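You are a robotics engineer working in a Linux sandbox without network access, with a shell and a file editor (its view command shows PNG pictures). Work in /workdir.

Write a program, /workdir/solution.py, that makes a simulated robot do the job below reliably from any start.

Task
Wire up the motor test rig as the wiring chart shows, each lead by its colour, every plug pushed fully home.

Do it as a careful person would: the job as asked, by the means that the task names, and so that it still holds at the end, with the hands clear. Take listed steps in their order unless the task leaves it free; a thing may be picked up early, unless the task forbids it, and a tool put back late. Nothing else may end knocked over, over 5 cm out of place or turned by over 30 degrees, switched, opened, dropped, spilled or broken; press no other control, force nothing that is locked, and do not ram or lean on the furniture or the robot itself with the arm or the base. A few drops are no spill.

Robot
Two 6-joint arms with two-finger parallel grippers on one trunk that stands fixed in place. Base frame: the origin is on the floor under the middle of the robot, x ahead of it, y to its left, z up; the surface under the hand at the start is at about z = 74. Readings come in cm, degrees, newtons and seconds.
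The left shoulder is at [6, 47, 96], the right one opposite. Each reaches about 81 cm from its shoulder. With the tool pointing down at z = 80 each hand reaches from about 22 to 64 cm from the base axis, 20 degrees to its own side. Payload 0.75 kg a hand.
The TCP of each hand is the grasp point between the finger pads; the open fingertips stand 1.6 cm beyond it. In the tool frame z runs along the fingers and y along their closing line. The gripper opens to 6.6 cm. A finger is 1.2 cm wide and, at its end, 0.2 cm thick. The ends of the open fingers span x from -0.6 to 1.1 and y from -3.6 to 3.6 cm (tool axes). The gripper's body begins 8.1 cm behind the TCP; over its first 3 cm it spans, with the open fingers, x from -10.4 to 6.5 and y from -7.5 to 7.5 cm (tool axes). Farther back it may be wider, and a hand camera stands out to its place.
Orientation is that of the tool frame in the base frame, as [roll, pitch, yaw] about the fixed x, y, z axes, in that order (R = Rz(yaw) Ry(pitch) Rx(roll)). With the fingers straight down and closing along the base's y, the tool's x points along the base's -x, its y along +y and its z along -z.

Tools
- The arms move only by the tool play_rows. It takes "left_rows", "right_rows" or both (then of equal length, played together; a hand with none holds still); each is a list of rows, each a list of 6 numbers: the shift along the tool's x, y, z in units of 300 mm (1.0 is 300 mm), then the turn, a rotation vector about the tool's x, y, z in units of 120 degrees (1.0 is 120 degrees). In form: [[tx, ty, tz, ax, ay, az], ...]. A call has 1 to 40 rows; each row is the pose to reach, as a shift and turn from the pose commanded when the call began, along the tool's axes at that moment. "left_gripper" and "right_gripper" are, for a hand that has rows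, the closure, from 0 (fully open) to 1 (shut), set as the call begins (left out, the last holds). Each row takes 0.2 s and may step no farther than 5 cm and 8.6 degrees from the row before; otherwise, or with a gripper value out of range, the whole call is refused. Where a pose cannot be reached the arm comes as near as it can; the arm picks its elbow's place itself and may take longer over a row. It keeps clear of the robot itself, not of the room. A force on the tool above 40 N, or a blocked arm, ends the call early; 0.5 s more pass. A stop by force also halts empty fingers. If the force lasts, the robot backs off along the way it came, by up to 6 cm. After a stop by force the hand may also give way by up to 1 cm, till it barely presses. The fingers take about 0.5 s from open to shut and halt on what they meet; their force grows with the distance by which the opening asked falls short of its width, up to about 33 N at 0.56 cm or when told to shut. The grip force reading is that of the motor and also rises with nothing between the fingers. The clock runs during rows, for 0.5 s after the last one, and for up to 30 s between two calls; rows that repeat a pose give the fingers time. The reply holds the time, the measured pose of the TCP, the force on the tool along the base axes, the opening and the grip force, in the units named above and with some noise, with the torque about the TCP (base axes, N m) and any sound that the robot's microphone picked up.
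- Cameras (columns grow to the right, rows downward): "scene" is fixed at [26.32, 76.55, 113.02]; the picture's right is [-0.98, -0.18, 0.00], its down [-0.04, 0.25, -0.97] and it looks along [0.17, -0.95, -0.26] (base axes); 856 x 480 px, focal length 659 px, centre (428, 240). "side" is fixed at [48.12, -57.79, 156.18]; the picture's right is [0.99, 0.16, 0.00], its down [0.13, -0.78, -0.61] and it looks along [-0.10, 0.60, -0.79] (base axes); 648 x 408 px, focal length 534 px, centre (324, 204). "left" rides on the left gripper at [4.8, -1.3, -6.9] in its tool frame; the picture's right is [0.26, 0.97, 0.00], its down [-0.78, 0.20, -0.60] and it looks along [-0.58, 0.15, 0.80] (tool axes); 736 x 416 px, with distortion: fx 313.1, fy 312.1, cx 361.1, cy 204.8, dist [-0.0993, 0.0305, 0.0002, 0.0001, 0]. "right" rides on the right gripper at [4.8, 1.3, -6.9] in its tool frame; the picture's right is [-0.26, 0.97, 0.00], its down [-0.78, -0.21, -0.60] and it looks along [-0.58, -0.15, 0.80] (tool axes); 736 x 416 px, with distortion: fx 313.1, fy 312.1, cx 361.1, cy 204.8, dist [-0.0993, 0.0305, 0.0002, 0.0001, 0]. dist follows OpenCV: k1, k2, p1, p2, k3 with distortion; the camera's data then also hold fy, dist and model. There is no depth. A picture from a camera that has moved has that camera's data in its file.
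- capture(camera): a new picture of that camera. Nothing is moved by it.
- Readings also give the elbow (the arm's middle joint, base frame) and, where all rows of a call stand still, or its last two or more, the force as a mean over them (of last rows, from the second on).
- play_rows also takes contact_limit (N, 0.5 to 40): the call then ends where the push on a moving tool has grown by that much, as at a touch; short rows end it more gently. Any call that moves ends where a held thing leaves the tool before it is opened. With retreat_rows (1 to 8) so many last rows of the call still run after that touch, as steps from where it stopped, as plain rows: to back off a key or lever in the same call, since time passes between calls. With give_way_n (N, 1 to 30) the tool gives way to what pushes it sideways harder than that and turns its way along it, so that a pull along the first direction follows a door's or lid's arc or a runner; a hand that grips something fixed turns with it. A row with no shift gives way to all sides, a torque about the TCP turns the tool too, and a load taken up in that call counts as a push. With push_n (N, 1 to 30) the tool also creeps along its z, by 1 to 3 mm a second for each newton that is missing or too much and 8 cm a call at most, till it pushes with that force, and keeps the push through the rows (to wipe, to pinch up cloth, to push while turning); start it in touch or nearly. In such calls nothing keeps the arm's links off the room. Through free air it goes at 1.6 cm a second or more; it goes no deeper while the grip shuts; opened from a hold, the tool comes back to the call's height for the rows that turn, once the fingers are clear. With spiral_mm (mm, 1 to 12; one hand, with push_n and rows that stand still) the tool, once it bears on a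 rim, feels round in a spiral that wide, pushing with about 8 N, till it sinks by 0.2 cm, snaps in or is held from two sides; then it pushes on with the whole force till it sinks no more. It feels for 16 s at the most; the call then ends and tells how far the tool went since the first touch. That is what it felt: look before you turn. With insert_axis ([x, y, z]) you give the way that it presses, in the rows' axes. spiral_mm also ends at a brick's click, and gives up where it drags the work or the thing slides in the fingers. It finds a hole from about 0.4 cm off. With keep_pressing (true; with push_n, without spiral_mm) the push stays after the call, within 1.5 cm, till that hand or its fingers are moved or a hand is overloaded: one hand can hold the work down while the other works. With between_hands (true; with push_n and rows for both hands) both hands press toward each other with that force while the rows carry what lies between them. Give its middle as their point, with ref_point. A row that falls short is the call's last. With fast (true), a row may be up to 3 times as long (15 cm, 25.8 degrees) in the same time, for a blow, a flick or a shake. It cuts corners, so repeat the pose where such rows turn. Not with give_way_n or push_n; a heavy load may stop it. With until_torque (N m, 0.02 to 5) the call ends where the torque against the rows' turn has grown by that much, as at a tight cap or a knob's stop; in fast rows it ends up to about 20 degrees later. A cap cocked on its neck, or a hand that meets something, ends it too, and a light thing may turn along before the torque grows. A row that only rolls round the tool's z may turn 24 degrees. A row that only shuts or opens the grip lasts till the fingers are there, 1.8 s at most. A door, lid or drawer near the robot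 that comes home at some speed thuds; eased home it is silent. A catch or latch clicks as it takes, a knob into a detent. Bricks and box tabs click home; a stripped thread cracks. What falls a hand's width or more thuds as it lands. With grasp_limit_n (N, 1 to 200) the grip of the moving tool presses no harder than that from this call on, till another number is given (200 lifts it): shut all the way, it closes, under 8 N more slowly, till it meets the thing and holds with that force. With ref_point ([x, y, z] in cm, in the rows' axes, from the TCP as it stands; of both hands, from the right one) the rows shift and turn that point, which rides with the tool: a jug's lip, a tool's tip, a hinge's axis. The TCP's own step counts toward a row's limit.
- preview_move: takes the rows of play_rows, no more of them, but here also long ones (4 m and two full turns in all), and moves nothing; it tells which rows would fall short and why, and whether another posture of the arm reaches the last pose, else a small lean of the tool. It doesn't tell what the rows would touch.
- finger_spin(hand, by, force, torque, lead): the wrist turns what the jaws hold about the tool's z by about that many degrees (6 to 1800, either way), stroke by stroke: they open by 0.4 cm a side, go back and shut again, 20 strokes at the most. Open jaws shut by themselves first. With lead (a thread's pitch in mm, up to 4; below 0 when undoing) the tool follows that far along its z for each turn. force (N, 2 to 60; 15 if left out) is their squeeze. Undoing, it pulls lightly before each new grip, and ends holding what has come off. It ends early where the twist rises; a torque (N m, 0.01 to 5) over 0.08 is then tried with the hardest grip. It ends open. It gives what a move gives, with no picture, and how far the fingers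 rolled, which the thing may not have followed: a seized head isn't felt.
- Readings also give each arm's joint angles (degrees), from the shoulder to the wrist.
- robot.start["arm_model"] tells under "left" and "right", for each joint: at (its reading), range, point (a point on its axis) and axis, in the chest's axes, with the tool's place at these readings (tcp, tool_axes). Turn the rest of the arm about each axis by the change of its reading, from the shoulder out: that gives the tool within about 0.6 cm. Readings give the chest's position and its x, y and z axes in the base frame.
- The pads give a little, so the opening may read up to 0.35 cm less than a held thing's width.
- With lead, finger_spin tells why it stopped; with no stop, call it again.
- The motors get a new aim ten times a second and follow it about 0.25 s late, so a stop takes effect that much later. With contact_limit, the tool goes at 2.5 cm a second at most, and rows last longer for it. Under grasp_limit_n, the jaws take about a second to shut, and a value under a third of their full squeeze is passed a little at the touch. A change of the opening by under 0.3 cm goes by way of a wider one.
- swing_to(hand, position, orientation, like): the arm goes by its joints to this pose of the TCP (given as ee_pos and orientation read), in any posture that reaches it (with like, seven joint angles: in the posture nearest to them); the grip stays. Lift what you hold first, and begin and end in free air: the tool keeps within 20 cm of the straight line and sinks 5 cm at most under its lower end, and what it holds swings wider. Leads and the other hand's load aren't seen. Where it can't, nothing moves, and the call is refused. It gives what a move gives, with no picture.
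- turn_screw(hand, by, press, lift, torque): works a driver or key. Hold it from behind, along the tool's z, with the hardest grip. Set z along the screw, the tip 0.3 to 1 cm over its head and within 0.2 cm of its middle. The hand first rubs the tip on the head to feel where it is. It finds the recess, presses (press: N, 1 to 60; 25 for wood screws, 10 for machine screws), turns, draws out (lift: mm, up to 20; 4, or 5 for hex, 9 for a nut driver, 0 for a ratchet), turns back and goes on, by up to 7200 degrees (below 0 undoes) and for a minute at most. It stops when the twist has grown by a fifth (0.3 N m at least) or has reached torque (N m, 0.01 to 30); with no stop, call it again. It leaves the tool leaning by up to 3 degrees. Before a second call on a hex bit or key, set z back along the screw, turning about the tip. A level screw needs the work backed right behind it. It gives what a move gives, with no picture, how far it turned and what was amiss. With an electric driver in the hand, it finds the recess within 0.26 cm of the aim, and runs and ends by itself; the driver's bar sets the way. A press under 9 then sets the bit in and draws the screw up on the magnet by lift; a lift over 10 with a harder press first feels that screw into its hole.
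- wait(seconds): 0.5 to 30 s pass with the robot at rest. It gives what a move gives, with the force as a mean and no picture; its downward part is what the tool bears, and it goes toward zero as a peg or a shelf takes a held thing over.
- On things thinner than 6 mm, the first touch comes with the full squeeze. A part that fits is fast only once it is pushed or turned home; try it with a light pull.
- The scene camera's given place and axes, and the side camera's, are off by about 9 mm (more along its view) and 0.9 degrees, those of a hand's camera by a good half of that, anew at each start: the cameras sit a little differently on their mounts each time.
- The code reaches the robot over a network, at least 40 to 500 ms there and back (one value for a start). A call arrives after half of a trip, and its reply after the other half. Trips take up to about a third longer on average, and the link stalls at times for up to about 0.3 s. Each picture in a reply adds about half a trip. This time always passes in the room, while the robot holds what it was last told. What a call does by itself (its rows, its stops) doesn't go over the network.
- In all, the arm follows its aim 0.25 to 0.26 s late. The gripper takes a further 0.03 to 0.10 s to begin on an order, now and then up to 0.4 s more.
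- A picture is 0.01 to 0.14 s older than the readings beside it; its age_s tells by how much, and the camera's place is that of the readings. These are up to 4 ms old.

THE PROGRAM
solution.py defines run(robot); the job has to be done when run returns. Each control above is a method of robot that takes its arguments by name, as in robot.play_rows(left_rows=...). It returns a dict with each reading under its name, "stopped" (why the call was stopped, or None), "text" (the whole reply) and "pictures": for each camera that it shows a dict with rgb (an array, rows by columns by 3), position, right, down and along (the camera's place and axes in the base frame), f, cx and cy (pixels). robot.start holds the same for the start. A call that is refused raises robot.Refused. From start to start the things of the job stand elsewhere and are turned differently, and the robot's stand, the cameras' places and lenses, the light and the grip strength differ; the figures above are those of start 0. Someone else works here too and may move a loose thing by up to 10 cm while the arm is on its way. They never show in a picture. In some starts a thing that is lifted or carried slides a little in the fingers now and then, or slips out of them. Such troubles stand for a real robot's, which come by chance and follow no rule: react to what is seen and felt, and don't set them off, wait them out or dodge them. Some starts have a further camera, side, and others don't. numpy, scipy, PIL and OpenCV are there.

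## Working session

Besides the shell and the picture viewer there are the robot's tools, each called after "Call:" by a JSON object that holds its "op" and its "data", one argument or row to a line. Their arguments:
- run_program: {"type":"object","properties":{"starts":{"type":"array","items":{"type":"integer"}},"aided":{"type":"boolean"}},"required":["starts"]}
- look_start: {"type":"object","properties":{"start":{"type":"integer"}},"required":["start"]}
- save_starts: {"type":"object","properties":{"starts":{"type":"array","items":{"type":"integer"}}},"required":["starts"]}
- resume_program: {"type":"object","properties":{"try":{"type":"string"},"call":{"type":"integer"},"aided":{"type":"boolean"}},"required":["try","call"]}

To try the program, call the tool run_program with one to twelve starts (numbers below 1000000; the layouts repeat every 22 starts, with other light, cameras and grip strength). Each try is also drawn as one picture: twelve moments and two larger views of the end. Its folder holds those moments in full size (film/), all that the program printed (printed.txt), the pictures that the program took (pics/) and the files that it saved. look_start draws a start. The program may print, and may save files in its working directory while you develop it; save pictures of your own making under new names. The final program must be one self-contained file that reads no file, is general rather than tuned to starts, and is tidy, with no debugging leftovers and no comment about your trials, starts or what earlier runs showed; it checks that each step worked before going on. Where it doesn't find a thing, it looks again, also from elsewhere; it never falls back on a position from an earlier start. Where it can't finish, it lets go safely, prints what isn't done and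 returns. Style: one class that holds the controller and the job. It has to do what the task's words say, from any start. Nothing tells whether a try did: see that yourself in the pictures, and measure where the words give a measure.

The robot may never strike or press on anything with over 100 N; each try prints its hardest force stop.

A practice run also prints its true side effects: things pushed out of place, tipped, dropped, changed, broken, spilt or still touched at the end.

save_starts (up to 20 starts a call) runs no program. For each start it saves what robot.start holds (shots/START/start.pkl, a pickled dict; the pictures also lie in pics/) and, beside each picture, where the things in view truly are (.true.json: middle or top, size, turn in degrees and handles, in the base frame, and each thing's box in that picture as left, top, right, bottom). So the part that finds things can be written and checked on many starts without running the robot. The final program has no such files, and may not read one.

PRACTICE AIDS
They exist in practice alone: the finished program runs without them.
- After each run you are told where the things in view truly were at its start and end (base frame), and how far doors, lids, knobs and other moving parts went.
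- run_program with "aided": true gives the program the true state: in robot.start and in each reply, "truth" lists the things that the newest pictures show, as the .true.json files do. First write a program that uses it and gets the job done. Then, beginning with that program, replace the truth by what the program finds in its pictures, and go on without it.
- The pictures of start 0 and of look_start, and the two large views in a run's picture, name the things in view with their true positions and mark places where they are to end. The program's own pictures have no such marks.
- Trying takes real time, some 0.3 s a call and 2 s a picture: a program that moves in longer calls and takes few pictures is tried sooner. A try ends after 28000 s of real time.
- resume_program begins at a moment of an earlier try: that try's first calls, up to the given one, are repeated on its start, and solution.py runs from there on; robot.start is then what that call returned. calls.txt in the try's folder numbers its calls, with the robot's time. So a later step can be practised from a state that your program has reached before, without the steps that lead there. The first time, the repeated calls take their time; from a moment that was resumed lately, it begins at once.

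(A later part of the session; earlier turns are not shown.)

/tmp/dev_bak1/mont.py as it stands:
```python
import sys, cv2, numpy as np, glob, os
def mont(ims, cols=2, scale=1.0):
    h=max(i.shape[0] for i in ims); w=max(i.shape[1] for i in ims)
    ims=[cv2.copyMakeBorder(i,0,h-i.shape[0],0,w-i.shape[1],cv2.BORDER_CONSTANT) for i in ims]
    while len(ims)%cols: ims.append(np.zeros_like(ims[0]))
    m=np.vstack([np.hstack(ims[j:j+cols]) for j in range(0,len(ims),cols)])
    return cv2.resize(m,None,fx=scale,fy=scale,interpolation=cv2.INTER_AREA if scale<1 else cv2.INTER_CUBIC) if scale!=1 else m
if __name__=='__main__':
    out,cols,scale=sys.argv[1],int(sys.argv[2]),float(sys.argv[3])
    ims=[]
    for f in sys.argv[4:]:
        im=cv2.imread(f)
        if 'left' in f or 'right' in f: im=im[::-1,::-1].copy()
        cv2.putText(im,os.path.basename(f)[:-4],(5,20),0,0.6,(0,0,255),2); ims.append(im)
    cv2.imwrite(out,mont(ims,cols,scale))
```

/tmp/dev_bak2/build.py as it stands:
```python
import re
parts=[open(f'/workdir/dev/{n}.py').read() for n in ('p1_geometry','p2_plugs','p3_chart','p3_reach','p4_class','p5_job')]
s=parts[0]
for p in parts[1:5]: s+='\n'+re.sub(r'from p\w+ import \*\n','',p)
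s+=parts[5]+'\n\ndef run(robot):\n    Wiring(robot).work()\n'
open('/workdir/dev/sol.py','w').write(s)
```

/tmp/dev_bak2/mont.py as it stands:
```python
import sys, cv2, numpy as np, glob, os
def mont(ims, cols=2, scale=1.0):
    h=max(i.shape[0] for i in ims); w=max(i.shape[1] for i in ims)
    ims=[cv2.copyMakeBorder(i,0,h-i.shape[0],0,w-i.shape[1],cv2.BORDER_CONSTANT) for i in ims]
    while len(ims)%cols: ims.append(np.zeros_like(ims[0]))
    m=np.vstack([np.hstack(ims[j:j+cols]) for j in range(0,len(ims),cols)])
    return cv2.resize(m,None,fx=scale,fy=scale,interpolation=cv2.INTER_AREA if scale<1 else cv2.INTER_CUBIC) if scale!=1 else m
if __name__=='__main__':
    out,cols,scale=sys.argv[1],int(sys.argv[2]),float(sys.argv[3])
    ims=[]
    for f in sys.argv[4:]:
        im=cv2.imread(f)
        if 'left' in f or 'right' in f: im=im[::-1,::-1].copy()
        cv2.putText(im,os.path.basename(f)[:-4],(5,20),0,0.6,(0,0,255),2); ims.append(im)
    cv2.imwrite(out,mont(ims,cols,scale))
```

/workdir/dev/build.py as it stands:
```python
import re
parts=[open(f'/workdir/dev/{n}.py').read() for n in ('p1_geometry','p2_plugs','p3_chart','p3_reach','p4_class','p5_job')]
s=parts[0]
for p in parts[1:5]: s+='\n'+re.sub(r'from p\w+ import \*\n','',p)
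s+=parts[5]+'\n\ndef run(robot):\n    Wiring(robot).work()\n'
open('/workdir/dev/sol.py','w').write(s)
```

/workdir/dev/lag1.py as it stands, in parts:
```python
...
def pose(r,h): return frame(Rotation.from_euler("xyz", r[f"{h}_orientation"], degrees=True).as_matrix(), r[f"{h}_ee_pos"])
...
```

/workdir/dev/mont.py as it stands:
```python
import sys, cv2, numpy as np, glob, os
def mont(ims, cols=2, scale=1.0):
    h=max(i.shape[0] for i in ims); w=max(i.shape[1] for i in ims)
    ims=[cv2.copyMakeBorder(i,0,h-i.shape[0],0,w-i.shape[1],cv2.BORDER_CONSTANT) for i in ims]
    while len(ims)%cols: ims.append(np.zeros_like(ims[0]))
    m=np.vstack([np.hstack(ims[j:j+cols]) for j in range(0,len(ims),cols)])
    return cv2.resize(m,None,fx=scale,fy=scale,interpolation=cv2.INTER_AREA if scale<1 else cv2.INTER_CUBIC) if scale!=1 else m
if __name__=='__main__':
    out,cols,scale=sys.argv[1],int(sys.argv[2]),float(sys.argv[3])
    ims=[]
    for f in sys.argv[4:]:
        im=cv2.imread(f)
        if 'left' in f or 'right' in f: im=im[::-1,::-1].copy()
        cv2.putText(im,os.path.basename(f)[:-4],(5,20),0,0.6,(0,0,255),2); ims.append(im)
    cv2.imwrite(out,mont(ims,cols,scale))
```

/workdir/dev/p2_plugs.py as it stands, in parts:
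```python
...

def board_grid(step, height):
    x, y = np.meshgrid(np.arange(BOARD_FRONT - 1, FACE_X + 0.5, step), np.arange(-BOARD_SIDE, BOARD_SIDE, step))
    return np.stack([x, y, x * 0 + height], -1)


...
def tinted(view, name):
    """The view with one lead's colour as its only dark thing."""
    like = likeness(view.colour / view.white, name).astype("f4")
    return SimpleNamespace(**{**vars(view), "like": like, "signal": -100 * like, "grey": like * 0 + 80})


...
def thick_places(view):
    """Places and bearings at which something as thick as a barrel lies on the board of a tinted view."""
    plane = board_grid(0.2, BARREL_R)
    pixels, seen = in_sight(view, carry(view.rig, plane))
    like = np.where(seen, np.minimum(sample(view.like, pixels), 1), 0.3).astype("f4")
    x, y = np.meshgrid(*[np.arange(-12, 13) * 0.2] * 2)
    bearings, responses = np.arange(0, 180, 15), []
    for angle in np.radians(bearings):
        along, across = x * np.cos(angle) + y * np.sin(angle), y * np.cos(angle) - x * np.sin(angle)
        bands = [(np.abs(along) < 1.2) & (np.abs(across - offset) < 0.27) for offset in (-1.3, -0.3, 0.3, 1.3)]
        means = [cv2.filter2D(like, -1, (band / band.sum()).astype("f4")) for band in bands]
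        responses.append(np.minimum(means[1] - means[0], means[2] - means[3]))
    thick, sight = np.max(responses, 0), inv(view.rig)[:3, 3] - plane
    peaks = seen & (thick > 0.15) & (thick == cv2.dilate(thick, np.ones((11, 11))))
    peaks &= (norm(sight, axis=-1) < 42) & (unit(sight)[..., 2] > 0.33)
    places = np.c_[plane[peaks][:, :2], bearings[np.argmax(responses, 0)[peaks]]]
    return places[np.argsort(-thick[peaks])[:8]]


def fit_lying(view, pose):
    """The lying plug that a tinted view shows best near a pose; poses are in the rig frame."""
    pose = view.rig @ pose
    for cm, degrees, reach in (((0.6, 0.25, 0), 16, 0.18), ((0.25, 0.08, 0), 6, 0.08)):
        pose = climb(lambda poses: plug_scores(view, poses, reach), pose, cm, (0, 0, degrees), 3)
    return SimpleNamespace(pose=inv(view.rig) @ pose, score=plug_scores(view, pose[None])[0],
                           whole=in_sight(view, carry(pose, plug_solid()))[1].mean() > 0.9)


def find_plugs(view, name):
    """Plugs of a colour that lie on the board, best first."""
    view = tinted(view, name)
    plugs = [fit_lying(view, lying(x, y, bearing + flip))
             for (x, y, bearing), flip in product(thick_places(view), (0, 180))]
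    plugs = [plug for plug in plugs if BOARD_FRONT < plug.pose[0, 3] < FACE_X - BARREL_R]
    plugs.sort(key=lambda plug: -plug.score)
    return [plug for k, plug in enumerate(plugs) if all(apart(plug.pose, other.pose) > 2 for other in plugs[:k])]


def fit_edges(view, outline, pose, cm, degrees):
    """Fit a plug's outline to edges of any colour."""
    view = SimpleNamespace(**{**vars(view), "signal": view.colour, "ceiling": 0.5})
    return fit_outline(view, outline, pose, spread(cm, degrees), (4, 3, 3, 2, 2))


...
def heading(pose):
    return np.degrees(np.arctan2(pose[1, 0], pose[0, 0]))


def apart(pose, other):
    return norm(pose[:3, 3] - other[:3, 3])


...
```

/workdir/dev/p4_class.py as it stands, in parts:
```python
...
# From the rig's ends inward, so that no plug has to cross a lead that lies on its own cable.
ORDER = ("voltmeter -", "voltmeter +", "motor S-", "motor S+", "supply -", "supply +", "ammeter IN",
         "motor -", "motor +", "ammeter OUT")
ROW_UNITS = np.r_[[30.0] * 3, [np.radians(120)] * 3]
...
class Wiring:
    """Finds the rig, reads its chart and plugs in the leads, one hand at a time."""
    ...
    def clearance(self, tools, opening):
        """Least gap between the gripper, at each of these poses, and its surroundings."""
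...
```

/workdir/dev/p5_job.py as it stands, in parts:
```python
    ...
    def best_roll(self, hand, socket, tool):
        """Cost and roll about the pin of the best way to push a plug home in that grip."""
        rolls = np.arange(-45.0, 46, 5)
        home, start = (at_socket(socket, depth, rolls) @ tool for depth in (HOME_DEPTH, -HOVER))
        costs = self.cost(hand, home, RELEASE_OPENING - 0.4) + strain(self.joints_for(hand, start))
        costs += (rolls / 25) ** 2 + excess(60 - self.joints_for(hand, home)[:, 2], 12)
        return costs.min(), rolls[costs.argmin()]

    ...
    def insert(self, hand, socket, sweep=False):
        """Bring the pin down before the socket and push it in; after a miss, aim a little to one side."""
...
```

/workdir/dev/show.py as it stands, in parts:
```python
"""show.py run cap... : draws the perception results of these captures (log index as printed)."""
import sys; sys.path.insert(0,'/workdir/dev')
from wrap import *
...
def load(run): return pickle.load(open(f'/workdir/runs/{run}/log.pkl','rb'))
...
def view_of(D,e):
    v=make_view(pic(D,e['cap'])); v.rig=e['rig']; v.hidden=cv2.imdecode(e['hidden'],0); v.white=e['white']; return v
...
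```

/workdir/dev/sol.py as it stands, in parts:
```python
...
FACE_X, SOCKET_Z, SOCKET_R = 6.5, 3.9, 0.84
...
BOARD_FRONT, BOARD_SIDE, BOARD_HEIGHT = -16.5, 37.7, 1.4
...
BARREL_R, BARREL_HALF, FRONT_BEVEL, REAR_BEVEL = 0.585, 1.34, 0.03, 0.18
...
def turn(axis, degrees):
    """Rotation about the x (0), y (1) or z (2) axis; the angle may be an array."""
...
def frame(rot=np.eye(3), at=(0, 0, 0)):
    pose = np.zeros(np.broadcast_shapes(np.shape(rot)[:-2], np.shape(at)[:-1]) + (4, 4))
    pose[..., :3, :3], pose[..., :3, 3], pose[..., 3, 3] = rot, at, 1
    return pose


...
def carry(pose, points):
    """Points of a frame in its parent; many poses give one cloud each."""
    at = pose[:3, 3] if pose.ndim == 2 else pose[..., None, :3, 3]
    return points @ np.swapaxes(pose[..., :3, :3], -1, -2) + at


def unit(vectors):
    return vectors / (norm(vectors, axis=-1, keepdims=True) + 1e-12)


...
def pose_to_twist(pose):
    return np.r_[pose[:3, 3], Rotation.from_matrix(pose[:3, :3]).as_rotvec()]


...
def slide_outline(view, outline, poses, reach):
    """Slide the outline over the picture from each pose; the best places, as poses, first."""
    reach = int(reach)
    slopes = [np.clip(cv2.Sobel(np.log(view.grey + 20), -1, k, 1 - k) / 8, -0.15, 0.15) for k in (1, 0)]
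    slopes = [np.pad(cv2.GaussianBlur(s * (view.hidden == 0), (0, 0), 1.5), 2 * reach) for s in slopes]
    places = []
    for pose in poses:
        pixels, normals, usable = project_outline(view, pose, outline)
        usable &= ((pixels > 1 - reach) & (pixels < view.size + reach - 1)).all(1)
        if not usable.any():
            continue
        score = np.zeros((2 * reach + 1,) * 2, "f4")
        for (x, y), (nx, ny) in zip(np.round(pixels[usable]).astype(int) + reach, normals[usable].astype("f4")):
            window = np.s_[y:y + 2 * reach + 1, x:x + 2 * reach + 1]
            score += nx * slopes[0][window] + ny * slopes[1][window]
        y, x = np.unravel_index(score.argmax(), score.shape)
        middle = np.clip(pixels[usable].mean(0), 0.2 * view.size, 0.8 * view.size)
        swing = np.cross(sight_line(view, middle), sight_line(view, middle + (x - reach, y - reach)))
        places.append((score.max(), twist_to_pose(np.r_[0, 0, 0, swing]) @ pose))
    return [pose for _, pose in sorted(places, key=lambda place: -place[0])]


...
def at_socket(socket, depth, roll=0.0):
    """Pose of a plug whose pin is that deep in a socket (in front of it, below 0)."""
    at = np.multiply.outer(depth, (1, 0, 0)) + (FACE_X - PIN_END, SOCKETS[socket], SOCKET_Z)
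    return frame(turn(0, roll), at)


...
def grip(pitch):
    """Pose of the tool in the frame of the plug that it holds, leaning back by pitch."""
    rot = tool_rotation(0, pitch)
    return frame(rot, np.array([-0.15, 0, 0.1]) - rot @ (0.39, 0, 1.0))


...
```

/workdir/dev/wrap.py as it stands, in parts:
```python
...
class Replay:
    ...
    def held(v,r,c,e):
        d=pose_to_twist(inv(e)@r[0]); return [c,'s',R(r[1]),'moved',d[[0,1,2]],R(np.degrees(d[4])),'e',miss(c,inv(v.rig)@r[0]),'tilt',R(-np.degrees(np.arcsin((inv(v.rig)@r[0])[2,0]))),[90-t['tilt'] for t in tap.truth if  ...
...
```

View /workdir/v/a.jpg

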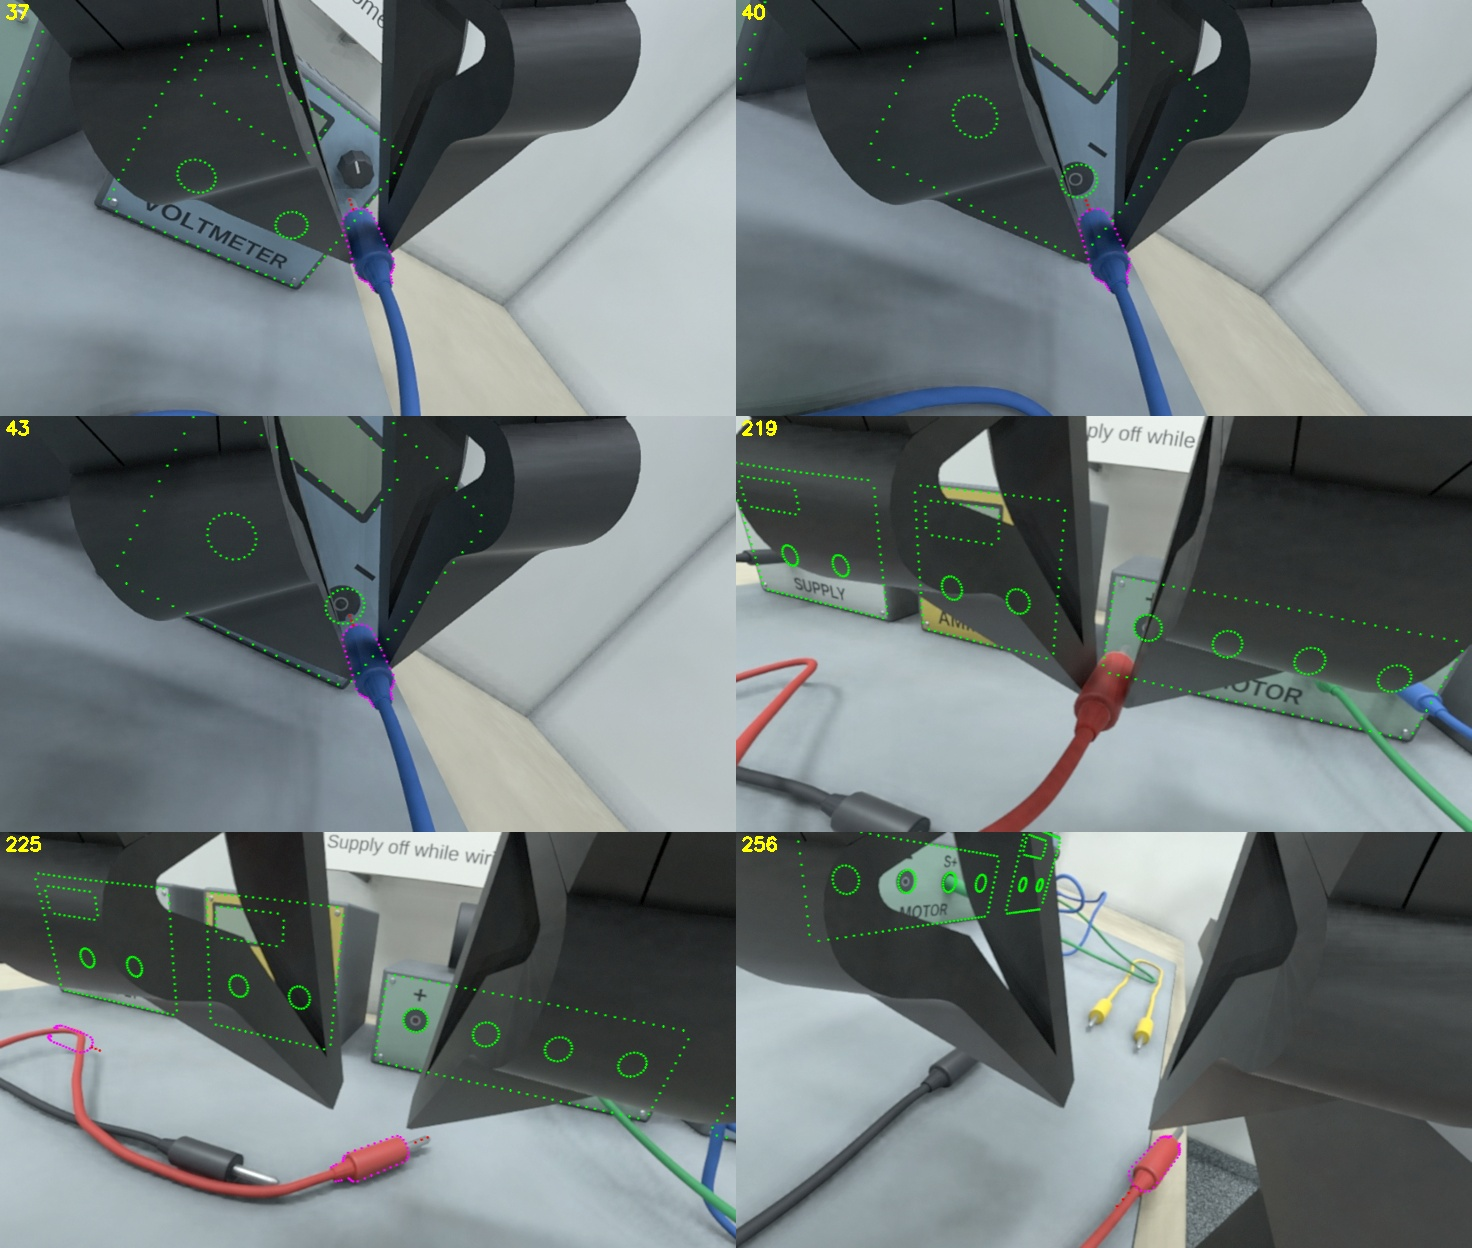

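```bash
cd /workdir; cat > dev/c1.py <<'E'
import sys; sys.path.insert(0,'/workdir/dev')
from show import *
G,S=pickle.load(open('/workdir/runs/017_start18/states.pkl','rb'))
w=Wiring.__new__(Wiring); w.__dict__.update(S[217])
rolls=np.arange(-45.,46,10); print(rolls)
for sock in ('supply +','supply -','ammeter IN','ammeter OUT','voltmeter +','voltmeter -','motor -'):
  w.plugged={k:1.77 for k in ORDER[:ORDER.index(sock)]}
  hand='left' if SOCKETS[sock]>5 else 'right'
  for p in GRIP_PITCHES:
    t=at_socket(sock,HOME_DEPTH,rolls)@grip(p)
    print(sock,p,w.clearance(t,1.8),np.round(w.best_roll(hand,sock,grip(p)),1))
w.plugged={k:1.77 for k in ORDER[:5]}
print(w.clearance(at_socket('supply +',HOME_DEPTH,rolls)@inv(w.held.pose),1.8), pose_to_twist(grip(33)@w.held.pose))
E
python3 dev/c1.py; sed -n '/^\[7[0-9]\]/,/^\[170\]/p' runs/017_start14/debug.txt | grep -E "PLAN|pin|PRESS|>>|SETB|AGAIN|seated|held" | cut -c1-150 | head -90
```

```text
[-45. -35. -25. -15.  -5.   5.  15.  25.  35.  45.]
supply + 21 [-0.66 -0.33 -0.33 -0.33 -0.31 -0.31 -0.31 -0.33 -0.33 -0.66] [ inf -45.]
supply + 27 [-0.41  0.04  0.04  0.04  0.04  0.04  0.04  0.04  0.04 -0.41] [ inf -45.]
supply + 33 [0.23 0.25 0.33 0.42 0.42 0.42 0.42 0.33 0.25 0.17] [1.5 5. ]
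supply + 39 [0.44 0.51 0.55 0.67 0.79 0.79 0.67 0.55 0.51 0.51] [0.2 5. ]
supply - 21 [ 0.73  0.73  0.73  0.73  0.73  0.13 -0.57 -0.33 -0.44 -0.66] [  2.3 -35. ]
supply - 27 [ 0.86  0.86  0.86  0.86  0.86  0.19  0.07  0.07  0.07 -0.41] [  2. -35.]
supply - 33 [0.85 0.85 0.85 0.85 0.85 0.72 0.63 0.71 0.71 0.42] [ 0.5 10. ]
supply - 39 [0.68 0.84 0.84 0.84 0.84 0.84 0.84 0.84 0.84 0.68] [ 0.3 10. ]
ammeter IN 21 [-0.66  0.04  0.28  0.71  0.73  0.73 -0.17 -0.33 -0.18 -0.18] [0.3 0. ]
ammeter IN 27 [-0.41  0.57  0.86  0.86  0.86  0.79  0.07  0.07  0.14  0.44] [0.1 0. ]
ammeter IN 33 [-0.29  0.85  0.85  0.85  0.85  0.85  0.71  0.71  0.72  0.84] [0.1 0. ]
ammeter IN 39 [0.26 0.84 0.84 0.84 0.84 0.84 0.84 0.84 0.84 0.68] [0.1 0. ]
ammeter OUT 21 [ 0.2  -0.28 -0.33 -0.3  -0.31 -0.08 -0.1  -0.31 -0.27 -0.94] [ inf -45.]
ammeter OUT 27 [ 0.19  0.04  0.04  0.04  0.04  0.16  0.07  0.04  0.04 -0.89] [ 2. 10.]
ammeter OUT 33 [ 0.19  0.25  0.33  0.42  0.42  0.45  0.42  0.42  0.26 -0.36] [ 1.1 10. ]
ammeter OUT 39 [0.2  0.51 0.55 0.67 0.79 0.81 0.79 0.79 0.51 0.46] [0.2 0. ]
voltmeter + 21 [-1.22  0.49  0.73  0.73  0.73  0.73 -0.07 -0.33 -0.18 -0.18] [0.3 0. ]
voltmeter + 27 [-1.24  0.66  0.86  0.86  0.86  0.86  0.07  0.07  0.23  0.19] [0.1 0. ]
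voltmeter + 33 [-0.36  0.85  0.85  0.85  0.85  0.85  0.71  0.71  0.74  0.19] [0.1 0. ]
voltmeter + 39 [0.46 0.84 0.84 0.84 0.84 0.84 0.84 0.84 0.84 0.2 ] [0.1 0. ]
voltmeter - 21 [ 0.3  -0.18 -0.33 -0.29 -0.31 -0.18 -0.02 -0.31 -0.31 -0.33] [  5.2 -45. ]
voltmeter - 27 [0.3  0.04 0.04 0.04 0.04 0.16 0.16 0.04 0.04 0.04] [  5.2 -45. ]
voltmeter - 33 [0.36 0.25 0.33 0.42 0.42 0.45 0.44 0.42 0.3  0.26] [ 1.4 -5. ]
voltmeter - 39 [0.56 0.51 0.55 0.67 0.79 0.81 0.8  0.79 0.53 0.51] [ 0.2 -5. ]
motor - 21 [-0.25  0.67  0.88  0.88  0.88  0.88  0.88  0.88 -0.16  0.1 ] [0.1 5. ]
motor - 27 [-0.22  0.86  0.86  0.86  0.86  0.86  0.86  0.86  0.5   0.13] [0.1 0. ]
motor - 33 [0.17 0.85 0.85 0.85 0.85 0.85 0.85 0.85 0.84 0.12] [0.1 0. ]
motor - 39 [0.68 0.84 0.84 0.84 0.84 0.84 0.84 0.84 0.84 0.09] [0.1 0. ]
[0.05 0.04 0.13 0.21 0.21 0.22 0.24 0.16 0.08 0.11] [-0.19  0.04 -0.12 -0.    0.   -0.01]
[70]    >> None snap
[70]    pin [1.88 0.01 0.02] dF [-8.19  3.86 -2.79] |F| 9.47 dq [-0.4  -0.02 -0.03  0.97 -0.84 -0.54]
[71]    pin [ 1.86  0.04 -0.01] dF [-4.2  -4.24 -3.  ] |F| 6.68 dq [-0.15 -0.02 -0.08  1.08 -0.08 -1.34]
[74]    find_seated blue voltmeter - depth 1.73 s 1.0 true [array([  5.68, -28.88,   4.  ])]
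[74] PLAN voltmeter + right from [-3.77 -5.6 ] 93 pitch 33 skew,roll [  0. -10.] spot None
[86]    find_held green s 0.86 moved [-0.08 -0.01 -0.01] -0.37 e [ 0.02  0.07 -0.04] tilt 0.02 [0]
[88]    find_held green s 0.82 moved [-0.02  0.    0.  ] 0.25 e [ 0.03  0.08 -0.09] tilt 0.75 [0]
[89]    pin [-2.45 -0.08  1.45] dF [-22.41 -22.69   9.81] |F| 12.46 dq [-0.32  3.49 -0.86 -3.76 -1.93  4.59]
[90]    pin [-2.12 -0.01 -0.07] dF [-2.28 -1.9   0.3 ] |F| 15.34 dq [-0.35  2.02 -0.58 -0.67 -1.47  0.13]
[91]    find_held green s 0.78 moved [ 0.01 -0.   -0.01] -0.39 e [ 0.05  0.11 -0.08] tilt -0.48 [0]
[92]    pin [-1.34  0.04  0.07] dF [-3.05 -2.64 -2.8 ] |F| 18.61 dq [-0.83  0.95 -2.72  3.03  1.31 -3.54]
[93]    pin [-0.82 -0.02 -0.02] dF [-1.76 -2.85 -0.3 ] |F| 18.33 dq [-0.25  0.72 -0.94 -0.66  0.07  0.15]
[94]    find_held green s 0.79 moved [-0.01 -0.    0.01] -0.02 e [ 0.01  0.11 -0.14] tilt -0.05 [0]
[95]    pin [-0.51 -0.09 -0.01] dF [-1.11  1.   -0.1 ] |F| 18.45 dq [-0.32  0.28 -0.57  0.21  0.03 -0.54]
[96]    pin [ 0.1   0.14 -0.12] dF [-1.79 -0.94 -1.9 ] |F| 19.84 dq [-0.51  1.05 -2.05  1.73  0.3  -1.58]
[97]    pin [ 0.22  0.14 -0.15] dF [-5.95 -0.27  1.41] |F| 23.33 dq [ 0.07  0.41 -0.75 -0.11  0.76 -0.15]
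[98]    pin [-1.64 -0.28 -0.12] dF [ 33.24  28.03 -13.22] |F| 22.38 dq [ 1.35 -2.84  6.   -3.96 -1.83  4.54]
[99]    find_held green s 0.8 moved [ 0.02  0.01 -0.02] -0.49 e [ 0.07  0.09 -0.15] tilt -0.97 [-1]
[100]    pin [-1.31  0.19  0.3 ] dF [-27.87 -27.41   9.22] |F| 17.98 dq [-0.51  0.13 -1.85  3.84  0.55 -3.57]
[101]    pin [-0.81 -0.06 -0.06] dF [-29.12 -28.    10.62] |F| 19.52 dq [-0.26  0.91 -0.68 -1.26  0.04  0.29]
[102]    find_held green s 0.79 moved [-0.01 -0.    0.02] -0.68 e [ 0.06  0.12 -0.12] tilt -1.04 [-1]
[103]    pin [-0.52 -0.02 -0.04] dF [-0.61 -1.15  0.2 ] |F| 20.75 dq [-0.59  0.62 -1.81  3.14  0.95 -2.91]
[104]    pin [ 0.18 -0.    0.  ] dF [ 1.19  1.   -0.5 ] |F| 17.9 dq [-0.46  0.78 -1.44  0.13  0.1  -0.8 ]
[105]    pin [0.57 0.04 0.03] dF [-3.04 -1.43  0.6 ] |F| 22.83 dq [-0.33  0.51 -1.15  0.82  0.33 -1.13]
[106]    pin [0.74 0.05 0.04] dF [-4.27 -2.83  0.6 ] |F| 24.63 dq [-0.05  0.38 -0.85  0.26  0.67 -0.57]
[106]  PRESS voltmeter + from [0.74 0.05 0.04] q [ 46.7 -32.9  62.2 -32.7  38.6  60.6] slack [-0.03 -0.6   0.2  -0.79 -0.28  0.54]
[107]    pin [1.14 0.04 0.12] dF [-10.73  -3.15  -1.59] |F| 11.29 dq [-0.5   0.04 -0.12  0.46 -0.99 -0.31]
[108]    pin [1.53 0.03 0.11] dF [-6.48  5.   -0.69] |F| 8.21 dq [-0.68 -0.    0.03  1.27 -1.39 -0.66]
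[109]    >> None snap
[109]    pin [1.87 0.01 0.11] dF [-17.31   0.66  -3.18] |F| 17.62 dq [-0.65 -0.02  0.07  1.28 -1.27 -1.4 ]
[110]    pin [1.88 0.06 0.03] dF [12.46 12.33 -0.11] |F| 17.53 dq [ 0.07  0.03  0.3  -0.6  -0.58  0.96]
[113]    find_seated green voltmeter + depth 1.78 s 1.0 true [array([  5.74, -23.66,   4.  ])]
[113] PLAN motor S- right from [-0.31 -5.5 ] 92 pitch 33 skew,roll [ -5. -15.] spot None
[115] SETBACK connect RuntimeError('the plug is not where it was')
[115] PLAN motor S- right from [-2.18 -5.8 ] 81 pitch 33 skew,roll [  0. -10.] spot None
[125]    find_held blue s 0.87 moved [-0.01 -0.01 -0.01] -0.38 e [ 0.06  0.09 -0.01] tilt -0.81 [-1]
[127]    find_held blue s 0.89 moved [ 0.01 -0.   -0.02] 0.03 e [ 0.04  0.1  -0.09] tilt 0.41 [0]
[128]    pin [-2.51  0.04  1.47] dF [-21.79 -22.33  10.71] |F| 19.32 dq [-0.36  3.49 -1.67 -1.93 -2.21  1.82]
[129]    pin [-1.9  -0.18 -0.11] dF [-1.59  0.14  0.9 ] |F| 20.5 dq [-0.68  2.16 -0.99 -0.14 -1.16 -0.06]
[130]    find_held blue s 0.82 moved [-0. -0.  0.] -0.24 e [ 0.05  0.04 -0.12] tilt -0.18 [0]
[131]    pin [-1.48  0.22 -0.05] dF [-0.74 -2.64 -2.  ] |F| 22.49 dq [-0.09  1.12 -2.53  1.39  1.38 -1.32]
[132]    pin [-0.84 -0.1  -0.09] dF [-0.67 -0.74 -1.9 ] |F| 21.1 dq [-0.79  0.45 -0.87  1.16  0.11 -1.96]
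[133]    find_held blue s 0.81 moved [ 0. -0. -0.] 0.32 e [ 0.02  0.06 -0.1 ] tilt 0.48 [0]
[134]    pin [-0.42  0.17  0.19] dF [ 0.43 -1.95  0.1 ] |F| 22.23 dq [-0.02  0.54 -1.4  -0.2   0.36 -0.23]
[135]    pin [-1.93 -0.13 -0.62] dF [ 30.96  34.85 -10.91] |F| 25.79 dq [ 0.98 -1.44  4.46 -2.75 -1.9   3.85]
[136]    find_held blue s 0.82 moved [-0.02  0.01  0.01] 0.11 e [ 0.    0.09 -0.11] tilt 0.27 [0]
[137]    pin [-1.51  0.05  0.2 ] dF [-30.15 -32.62  10.61] |F| 20.01 dq [-0.25 -0.17 -1.26  1.03  0.82 -1.11]
[138]    pin [-0.94  0.07  0.38] dF [-31.01 -33.25  11.61] |F| 21.21 dq [-0.5   0.46 -1.24  1.05  0.2  -1.44]
[139]    find_held blue s 0.78 moved [-0.01  0.01  0.04] 0.56 e [ 0.04  0.11 -0.06] tilt 0.51 [-1]
[140]    pin [-0.38 -0.11  0.09] dF [-0.52 -0.15  0.  ] |F| 21.68 dq [-0.29  0.94 -0.94 -0.91 -0.04  0.21]
[141]    pin [ 0.03  0.06 -0.09] dF [-1.11 -1.2  -0.3 ] |F| 22.78 dq [-0.14  1.02 -1.63  0.32  0.5  -0.75]
[142]    pin [ 0.21  0.14 -0.22] dF [-10.03  -6.52   3.31] |F| 33.41 dq [-0.2   0.61 -1.21  1.38  0.64 -0.83]
[143]    pin [-1.52 -0.4  -0.5 ] dF [ 42.04  39.78 -15.62] |F| 26.66 dq [ 1.22 -2.76  6.45 -5.15 -2.57  5.79]
[144]    find_held blue s 0.76 moved [-0.06  0.01  0.02] -2.75 e [-0.11  0.07 -0.01] tilt -2.79 [-4]
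[145]    pin [-1.34  0.22  0.25] dF [-32.86 -33.78  11.42] |F| 22.02 dq [-0.97  0.28 -3.15  8.94  1.99 -9.46]
[146]    pin [-0.97  0.09 -0.24] dF [-33.51 -34.33  12.22] |F| 22.98 dq [-0.29  1.16 -1.59  0.56  0.98 -0.16]
[147]    find_held blue s 0.89 moved [ 0.   -0.    0.01] -0.84 e [-0.1   0.05  0.01] tilt -0.5 [-1]
[148]    pin [-0.27 -0.08 -0.25] dF [-1.62 -0.15 -0.2 ] |F| 24.21 dq [-0.61  1.13 -2.38  1.46  1.48 -2.32]
[149]    pin [-0.   -0.02 -0.23] dF [-0.94 -0.42  0.5 ] |F| 24.02 dq [-0.43  0.27 -0.62  1.52 -0.1  -1.96]
[150]    pin [ 0.02  0.4  -0.48] dF [-8.67 -3.73  1.61] |F| 32.09 dq [ 0.18  1.07 -1.86  0.9   1.08 -0.52]
[151]    pin [-1.32 -0.46 -0.1 ] dF [ 42.65  37.62 -12.82] |F| 26.37 dq [ 0.83 -3.62  6.85 -4.37 -2.8   4.72]
[152]    find_held blue s 0.88 moved [ 0.01 -0.   -0.01] -0.15 e [-0.03  0.09 -0.02] tilt -0.58 [-1]
[153]    pin [-1.35  0.12  0.55] dF [-32.82 -33.28   9.12] |F| 21.49 dq [ 0.12 -0.06 -1.3   1.93  0.83 -1.54]
[154]    pin [-1.01  0.07  0.47] dF [-34.46 -33.63   9.92] |F| 22.97 dq [-0.31  0.51 -0.89  0.51  0.3  -0.84]
[155]    find_held blue s 0.87 moved [ 0.  0. -0.] -0.23 e [-0.01  0.06 -0.04] tilt -0.46 [-1]
[156]    pin [-0.43 -0.06  0.3 ] dF [1.16 0.6  0.1 ] |F| 21.74 dq [-0.48  0.95 -1.7   0.86  0.96 -0.93]
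[157]    pin [0.03 0.04 0.21] dF [-1.09 -0.91  0.9 ] |F| 24.48 dq [-0.37  1.12 -2.31  1.41  1.4  -1.74]
[158]    pin [0.54 0.04 0.04] dF [-4.   -3.15  0.5 ] |F| 28.07 dq [-0.33  0.95 -1.49  0.24  0.37 -0.71]
[159]    pin [0.94 0.05 0.03] dF [-3.09 -1.93  1.4 ] |F| 26.7 dq [-0.33  0.74 -1.53  0.76  0.76 -1.08]
[159]  PRESS motor S- from [0.94 0.05 0.03] q [ 49.3 -25.2  47.6 -17.8  35.5  56.5] slack [-0.13 -0.3  -0.58 -0.03  0.29 -0.35]
[160]    pin [ 1.19 -0.02  0.13] dF [-25.4  -16.58   0.32] |F| 30.33 dq [-0.47 -0.03 -0.11  1.3  -0.38 -1.05]
[161]    pin [1.41 0.03 0.14] dF [-10.58   2.87   0.11] |F| 10.97 dq [-0.35  0.08 -0.04  1.1  -0.78 -0.27]
[162]    pin [ 1.63 -0.    0.16] dF [-25.45  -8.24  -2.68] |F| 26.88 dq [-0.38  0.04 -0.01  0.96 -0.55 -1.18]
[163]    >> None snap
[163]    pin [ 1.84 -0.01  0.11] dF [-32.39 -10.62  -0.67] |F| 34.09 dq [-0.42  0.07  0.05  1.37 -0.73 -0.96]
[164]    pin [1.8  0.04 0.11] dF [-17.69 -14.56  -1.09] |F| 22.94 dq [-0.01  0.2  -0.58  0.51  0.72 -0.61]
[167]    find_seated blue motor S- depth 1.81 s 1.0 true [array([  5.74, -14.53,   4.  ])]
[167] PLAN motor S+ left from [-7.35 -5.39] 93 pitch 21 skew,roll [-5. -5.] spot None
```

```bash
cd /workdir; cp -r dev /tmp/dev_bak3; python3 - <<'E'
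import re
def sub(f,a,b):
    s=open(f).read(); assert s.count(a)==1,(f,a,s.count(a)); open(f,'w').write(s.replace(a,b))
f='dev/p2_plugs.py'
sub(f,'''def board_grid(step, height):
    x, y = np.meshgrid(np.arange(BOARD_FRONT - 1, FACE_X + 0.5, step), np.arange(-BOARD_SIDE, BOARD_SIDE, step))
    return np.stack([x, y, x * 0 + height], -1)
''','''def board_grid(step, height, beyond=0):
    x, y = np.meshgrid(np.arange(BOARD_FRONT - beyond, FACE_X + 0.5, step),
                       np.arange(-BOARD_SIDE - beyond, BOARD_SIDE + beyond, step))
    return np.stack([x, y, x * 0 + height], -1)


def past_edge(point):
    """How far a point lies beyond the board's front or sides; below 0 over the board."""
    return max(BOARD_FRONT - point[0], abs(point[1]) - BOARD_SIDE)
''')
sub(f,'''    """Places and bearings at which something as thick as a barrel lies on the board of a tinted view."""
    plane = board_grid(0.2, BARREL_R)''','''    """Places and bearings at which a tinted view shows something as thick as a barrel."""
    plane = board_grid(0.2, BARREL_R, 10)''')
sub(f,'''    places = np.c_[plane[peaks][:, :2], bearings[np.argmax(responses, 0)[peaks]]]
    return places[np.argsort(-thick[peaks])[:8]]
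''','''    places = []
    for on_board, bearing in zip(plane[peaks], bearings[np.argmax(responses, 0)[peaks]]):
        on_table = on_board - (eye - on_board) * BOARD_HEIGHT / (eye[2] - BARREL_R)
        places += [(on_board, bearing)] * (past_edge(on_board) < 1) + [(on_table, bearing)] * (past_edge(on_table) > 0)
    return places
''')
E
python3 - <<'E'
s=open('/workdir/dev/p2_plugs.py').read()
a=s.index('    thick, sight = np.max(responses'); b=s.index('def fit_lying')
s=s[:a]+'''    thick, bearing = np.max(responses, 0), bearings[np.argmax(responses, 0)]
    sight = plane - inv(view.rig)[:3, 3]
    peaks = seen & (thick > 0.15) & (thick == cv2.dilate(thick, np.ones((11, 11))))
    peaks &= (norm(sight, axis=-1) < 42) & (unit(sight)[..., 2] < -0.33)
    boarded, tabled = [], []
    for cell in sorted(zip(*np.nonzero(peaks)), key=lambda cell: -thick[cell]):
        lower = plane[cell] - sight[cell] * BOARD_HEIGHT / sight[cell][2]
        if past_edge(plane[cell]) < 1:
            boarded.append((plane[cell], bearing[cell]))
        if past_edge(lower) > 0:
            tabled.append((lower, bearing[cell]))
    return boarded[:8] + tabled[:3]


'''+s[b:]
old=s[s.index('def find_plugs'):s.index('def fit_edges')]
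s=s.replace(old,'''def find_plugs(view, name):
    """Plugs of a colour that lie on the board or on the table beside it, best first."""
    view = tinted(view, name)
    plugs = [fit_lying(view, frame(turn(2, bearing + flip), place))
             for (place, bearing), flip in product(thick_places(view), (0, 180))]
    plugs = sorted((plug for plug in plugs if plug.pose[0, 3] < FACE_X - BARREL_R), key=lambda plug: -plug.score)
    return [plug for k, plug in enumerate(plugs) if all(apart(plug.pose, other.pose) > 2.5 for other in plugs[:k])]


''')
open('/workdir/dev/p2_plugs.py','w').write(s)
E
grep -n "lying(\|heading(" dev/p[1-5]_[gprcj]*.py; python3 dev/build.py; cat > dev/e1.py <<'E'
"""Re-run find_plugs on logged views; print results near or past the edge, and misses."""
import sys; sys.path.insert(0,'/workdir/dev')
from show import *
n=0;t=time.time()
for run in sys.argv[1:]:
    D=load(run); seen=set()
    for e in D['P']:
        if e['fn']!='find_plugs' or e['cap']>310 and 'start18' in run: continue
        v=view_of(D,e); c=e['args'][0]
        for c in ({c,'black','yellow'} if e['cap'] not in seen else {c}):
            r=sol.find_plugs(v,c); n+=1
            for p in r:
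                if p.score<.5: continue
                m=min((carry(p.pose,np.array([.5,0,0]))-t for t in e['true'][c]),key=norm,default=np.ones(3)*9)
                if past_edge(p.pose[:3,3])>-.7 or (norm(m)>1 and p.score>.6 and p.whole): print(run,e['cap']+1,c,p.pose[:3,3],round(heading(p.pose)),round(p.score,2),p.whole,m,flush=True)
        seen.add(e['cap'])
print(n,(time.time()-t)/n)
E
(python3 dev/e1.py 017_start18 017_start11 > /tmp/e1a.txt &) ; python3 dev/e1.py 017_start14 017_start16 016_start3; sleep 20; cat /tmp/e1a.txt
```

```text
dev/p2_plugs.py:112:def fit_lying(view, pose):
dev/p2_plugs.py:124:    plugs = [fit_lying(view, frame(turn(2, bearing + flip), place))
dev/p2_plugs.py:183:def lying(x, y, yaw):
dev/p2_plugs.py:187:def heading(pose):
dev/p5_job.py:119:        seen = fit_lying(tinted(self.look(hand), colour), plug)
017_start14 76 black [-3.73  4.47  0.59] -94 0.64 True [-0.   -1.5  -0.01]
017_start14 170 black [-23.86   0.89  -0.82] 6 0.56 False [-16.    -4.55  -1.41]
017_start14 198 black [-22.99   2.17  -0.81] -116 0.52 False [-15.84  -3.78  -1.41]
017_start14 335 black [-16.67  13.29  -0.82] -92 0.54 True [-22.5  -17.25  -4.82]
017_start14 337 black [-24.83 -10.91  -0.81] -25 0.7 True [-30.15  -6.23  -4.81]
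017_start16 56 black [-23.6   -0.24  -0.81] -46 0.59 False [-15.94  -6.09  -1.41]
017_start16 118 black [-7.34  4.34  0.59] -95 0.63 True [-0.06 -1.65 -0.01]
017_start16 185 black [-22.31   6.71  -0.82] 1 0.67 False [-14.49   1.24  -1.41]
017_start16 246 black [-22.78   3.01  -0.81] -3 0.52 False [-14.96  -2.5   -1.41]
016_start3 59 black [-22.39  -1.05  -0.81] -109 0.7 False [-15.22  -7.05  -1.41]
016_start3 59 black [-3.75  4.14  0.59] -96 0.6 True [-0.08 -1.89 -0.01]
016_start3 59 black [-25.46   3.23  -0.81] 134 0.51 True [-18.48  -1.93  -1.41]
016_start3 133 black [-28.8    3.8   -0.81] 135 0.66 True [-21.82  -1.37  -1.41]
016_start3 133 black [-7.31  4.34  0.58] -95 0.61 True [-0.02 -1.68 -0.01]
016_start3 195 black [-7.99 26.12  0.59] 90 0.64 True [-13.76  -3.35  -3.41]
016_start3 227 black [-22.6    5.05  -0.81] 6 0.54 True [-14.77  -0.52  -1.41]
140 1.5386581454958235
017_start18 52 blue [ -2.81 -27.36   0.59] 119 0.68 True [-0.74  1.19 -0.21]
017_start18 54 yellow [-16.88  -3.13  -0.81] -103 0.52 False [-2.78  1.5  -1.41]
017_start18 56 black [-19.76 -25.57  -0.81] -74 0.54 True [-12.33 -31.55  -1.41]
017_start18 56 blue [ -2.82 -27.56   0.59] 123 0.76 True [-0.79  0.97 -0.21]
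017_start18 58 black [-7.34  4.67  0.59] -85 0.68 True [ 0.   -1.34 -0.01]
017_start18 87 black [-3.74  4.35  0.59] -95 0.67 True [-0.09 -1.61 -0.01]
017_start18 87 black [-22.56  -2.77  -0.81] 172 0.54 False [-15.76  -8.21  -1.41]
017_start18 146 black [-7.31  4.49  0.58] -95 0.66 True [-0.06 -1.51 -0.01]
017_start18 207 black [-19.89  17.02  -0.82] -88 0.5 False [-13.09  11.    -1.41]
017_start18 256 red [-16.53   6.42   0.58] -111 1.0 True [ 0.09  0.22 -0.01]
017_start18 260 red [-16.57   6.51   0.59] -108 0.97 False [ 0.07  0.3  -0.01]
017_start18 265 black [-19.65 -24.85  -0.82] -102 0.65 True [-13.06 -30.85  -1.41]
017_start18 271 black [-19.4  -31.87  -0.82] -99 0.74 False [-12.78 -37.88  -1.41]
017_start18 273 black [-19.33 -38.86  -0.82] -99 0.9 False [-12.71 -44.87  -1.41]
017_start18 276 red [-16.56   6.32   0.58] -112 0.81 False [ 0.05  0.12 -0.01]
017_start18 284 black [ 1.87 39.51 -0.81] 178 0.6 False [-4.21  9.5  -4.81]
017_start18 293 black [-19.43 -15.97  -0.81] -94 0.53 False [-12.77 -21.98  -1.41]
017_start18 296 black [ 3.49 37.39 -0.82] 18 0.52 False [-1.62  7.51 -4.82]
```

```bash
cd /workdir; python3 dev/show.py 017_start18 46 52 56 116; grep -E "^\[(4[4-9]|5[0-6]|11[4-8])\]" runs/017_start18/debug.txt | cut -c1-200 | grep -E "find_plugs|travel"
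```

```text
[45]  travel right [ -4.16 -27.86   7.08] err [-0.11  0.18  0.09] q [ 49. -64. 111. -32.  48. 109.]
[52]    find_plugs blue [ -2.81 -27.36] 119 s0.68 e[-0.74  1.19 -0.21]
[53]  travel right [-1.   -9.53  5.85] err [ 0.39 -0.29 -0.18] q [  43.  -50.   96.   54.   25. -103.]
[54]    find_plugs blue [-2.17 -5.82] 82 s1.00 part e[-0.1   0.08 -0.01]
[55]  travel right [-13.64  -7.91  17.65] err [-0.32 -0.09 -0.11] q [ 68. -60.  79.  -8.  70.  69.]
[56]    find_plugs blue [-2.1  -5.87] 77 s0.93 e[ 0.01  0.02 -0.01] [ -2.82 -27.56] 123 s0.76 e[-0.79  0.97 -0.21]
[115]  travel right [ -1.97 -30.38   6.34] err [ 0.09  0.19 -0.05] q [  18.  -62.  112.   35.   45. -141.]
[116]    find_plugs blue [ -4.48 -29.89] 1 s0.86 e[-0.3   0.16 -0.01] [ -9.23 -13.34] 125 s0.52 e[-5.85 17.11 -0.01]
[117]  travel right [ -7.81 -29.48   6.19] err [ 0.33 -0.28 -0.05] q [ 52. -71. 129. -57.  32.  98.]
[118]    find_plugs blue [ -4.47 -29.96] 0 s0.80 e[-0.3   0.08 -0.01] [ -2.33 -27.17] 74 s0.52 part e[ 1.48  3.35 -0.01]
```

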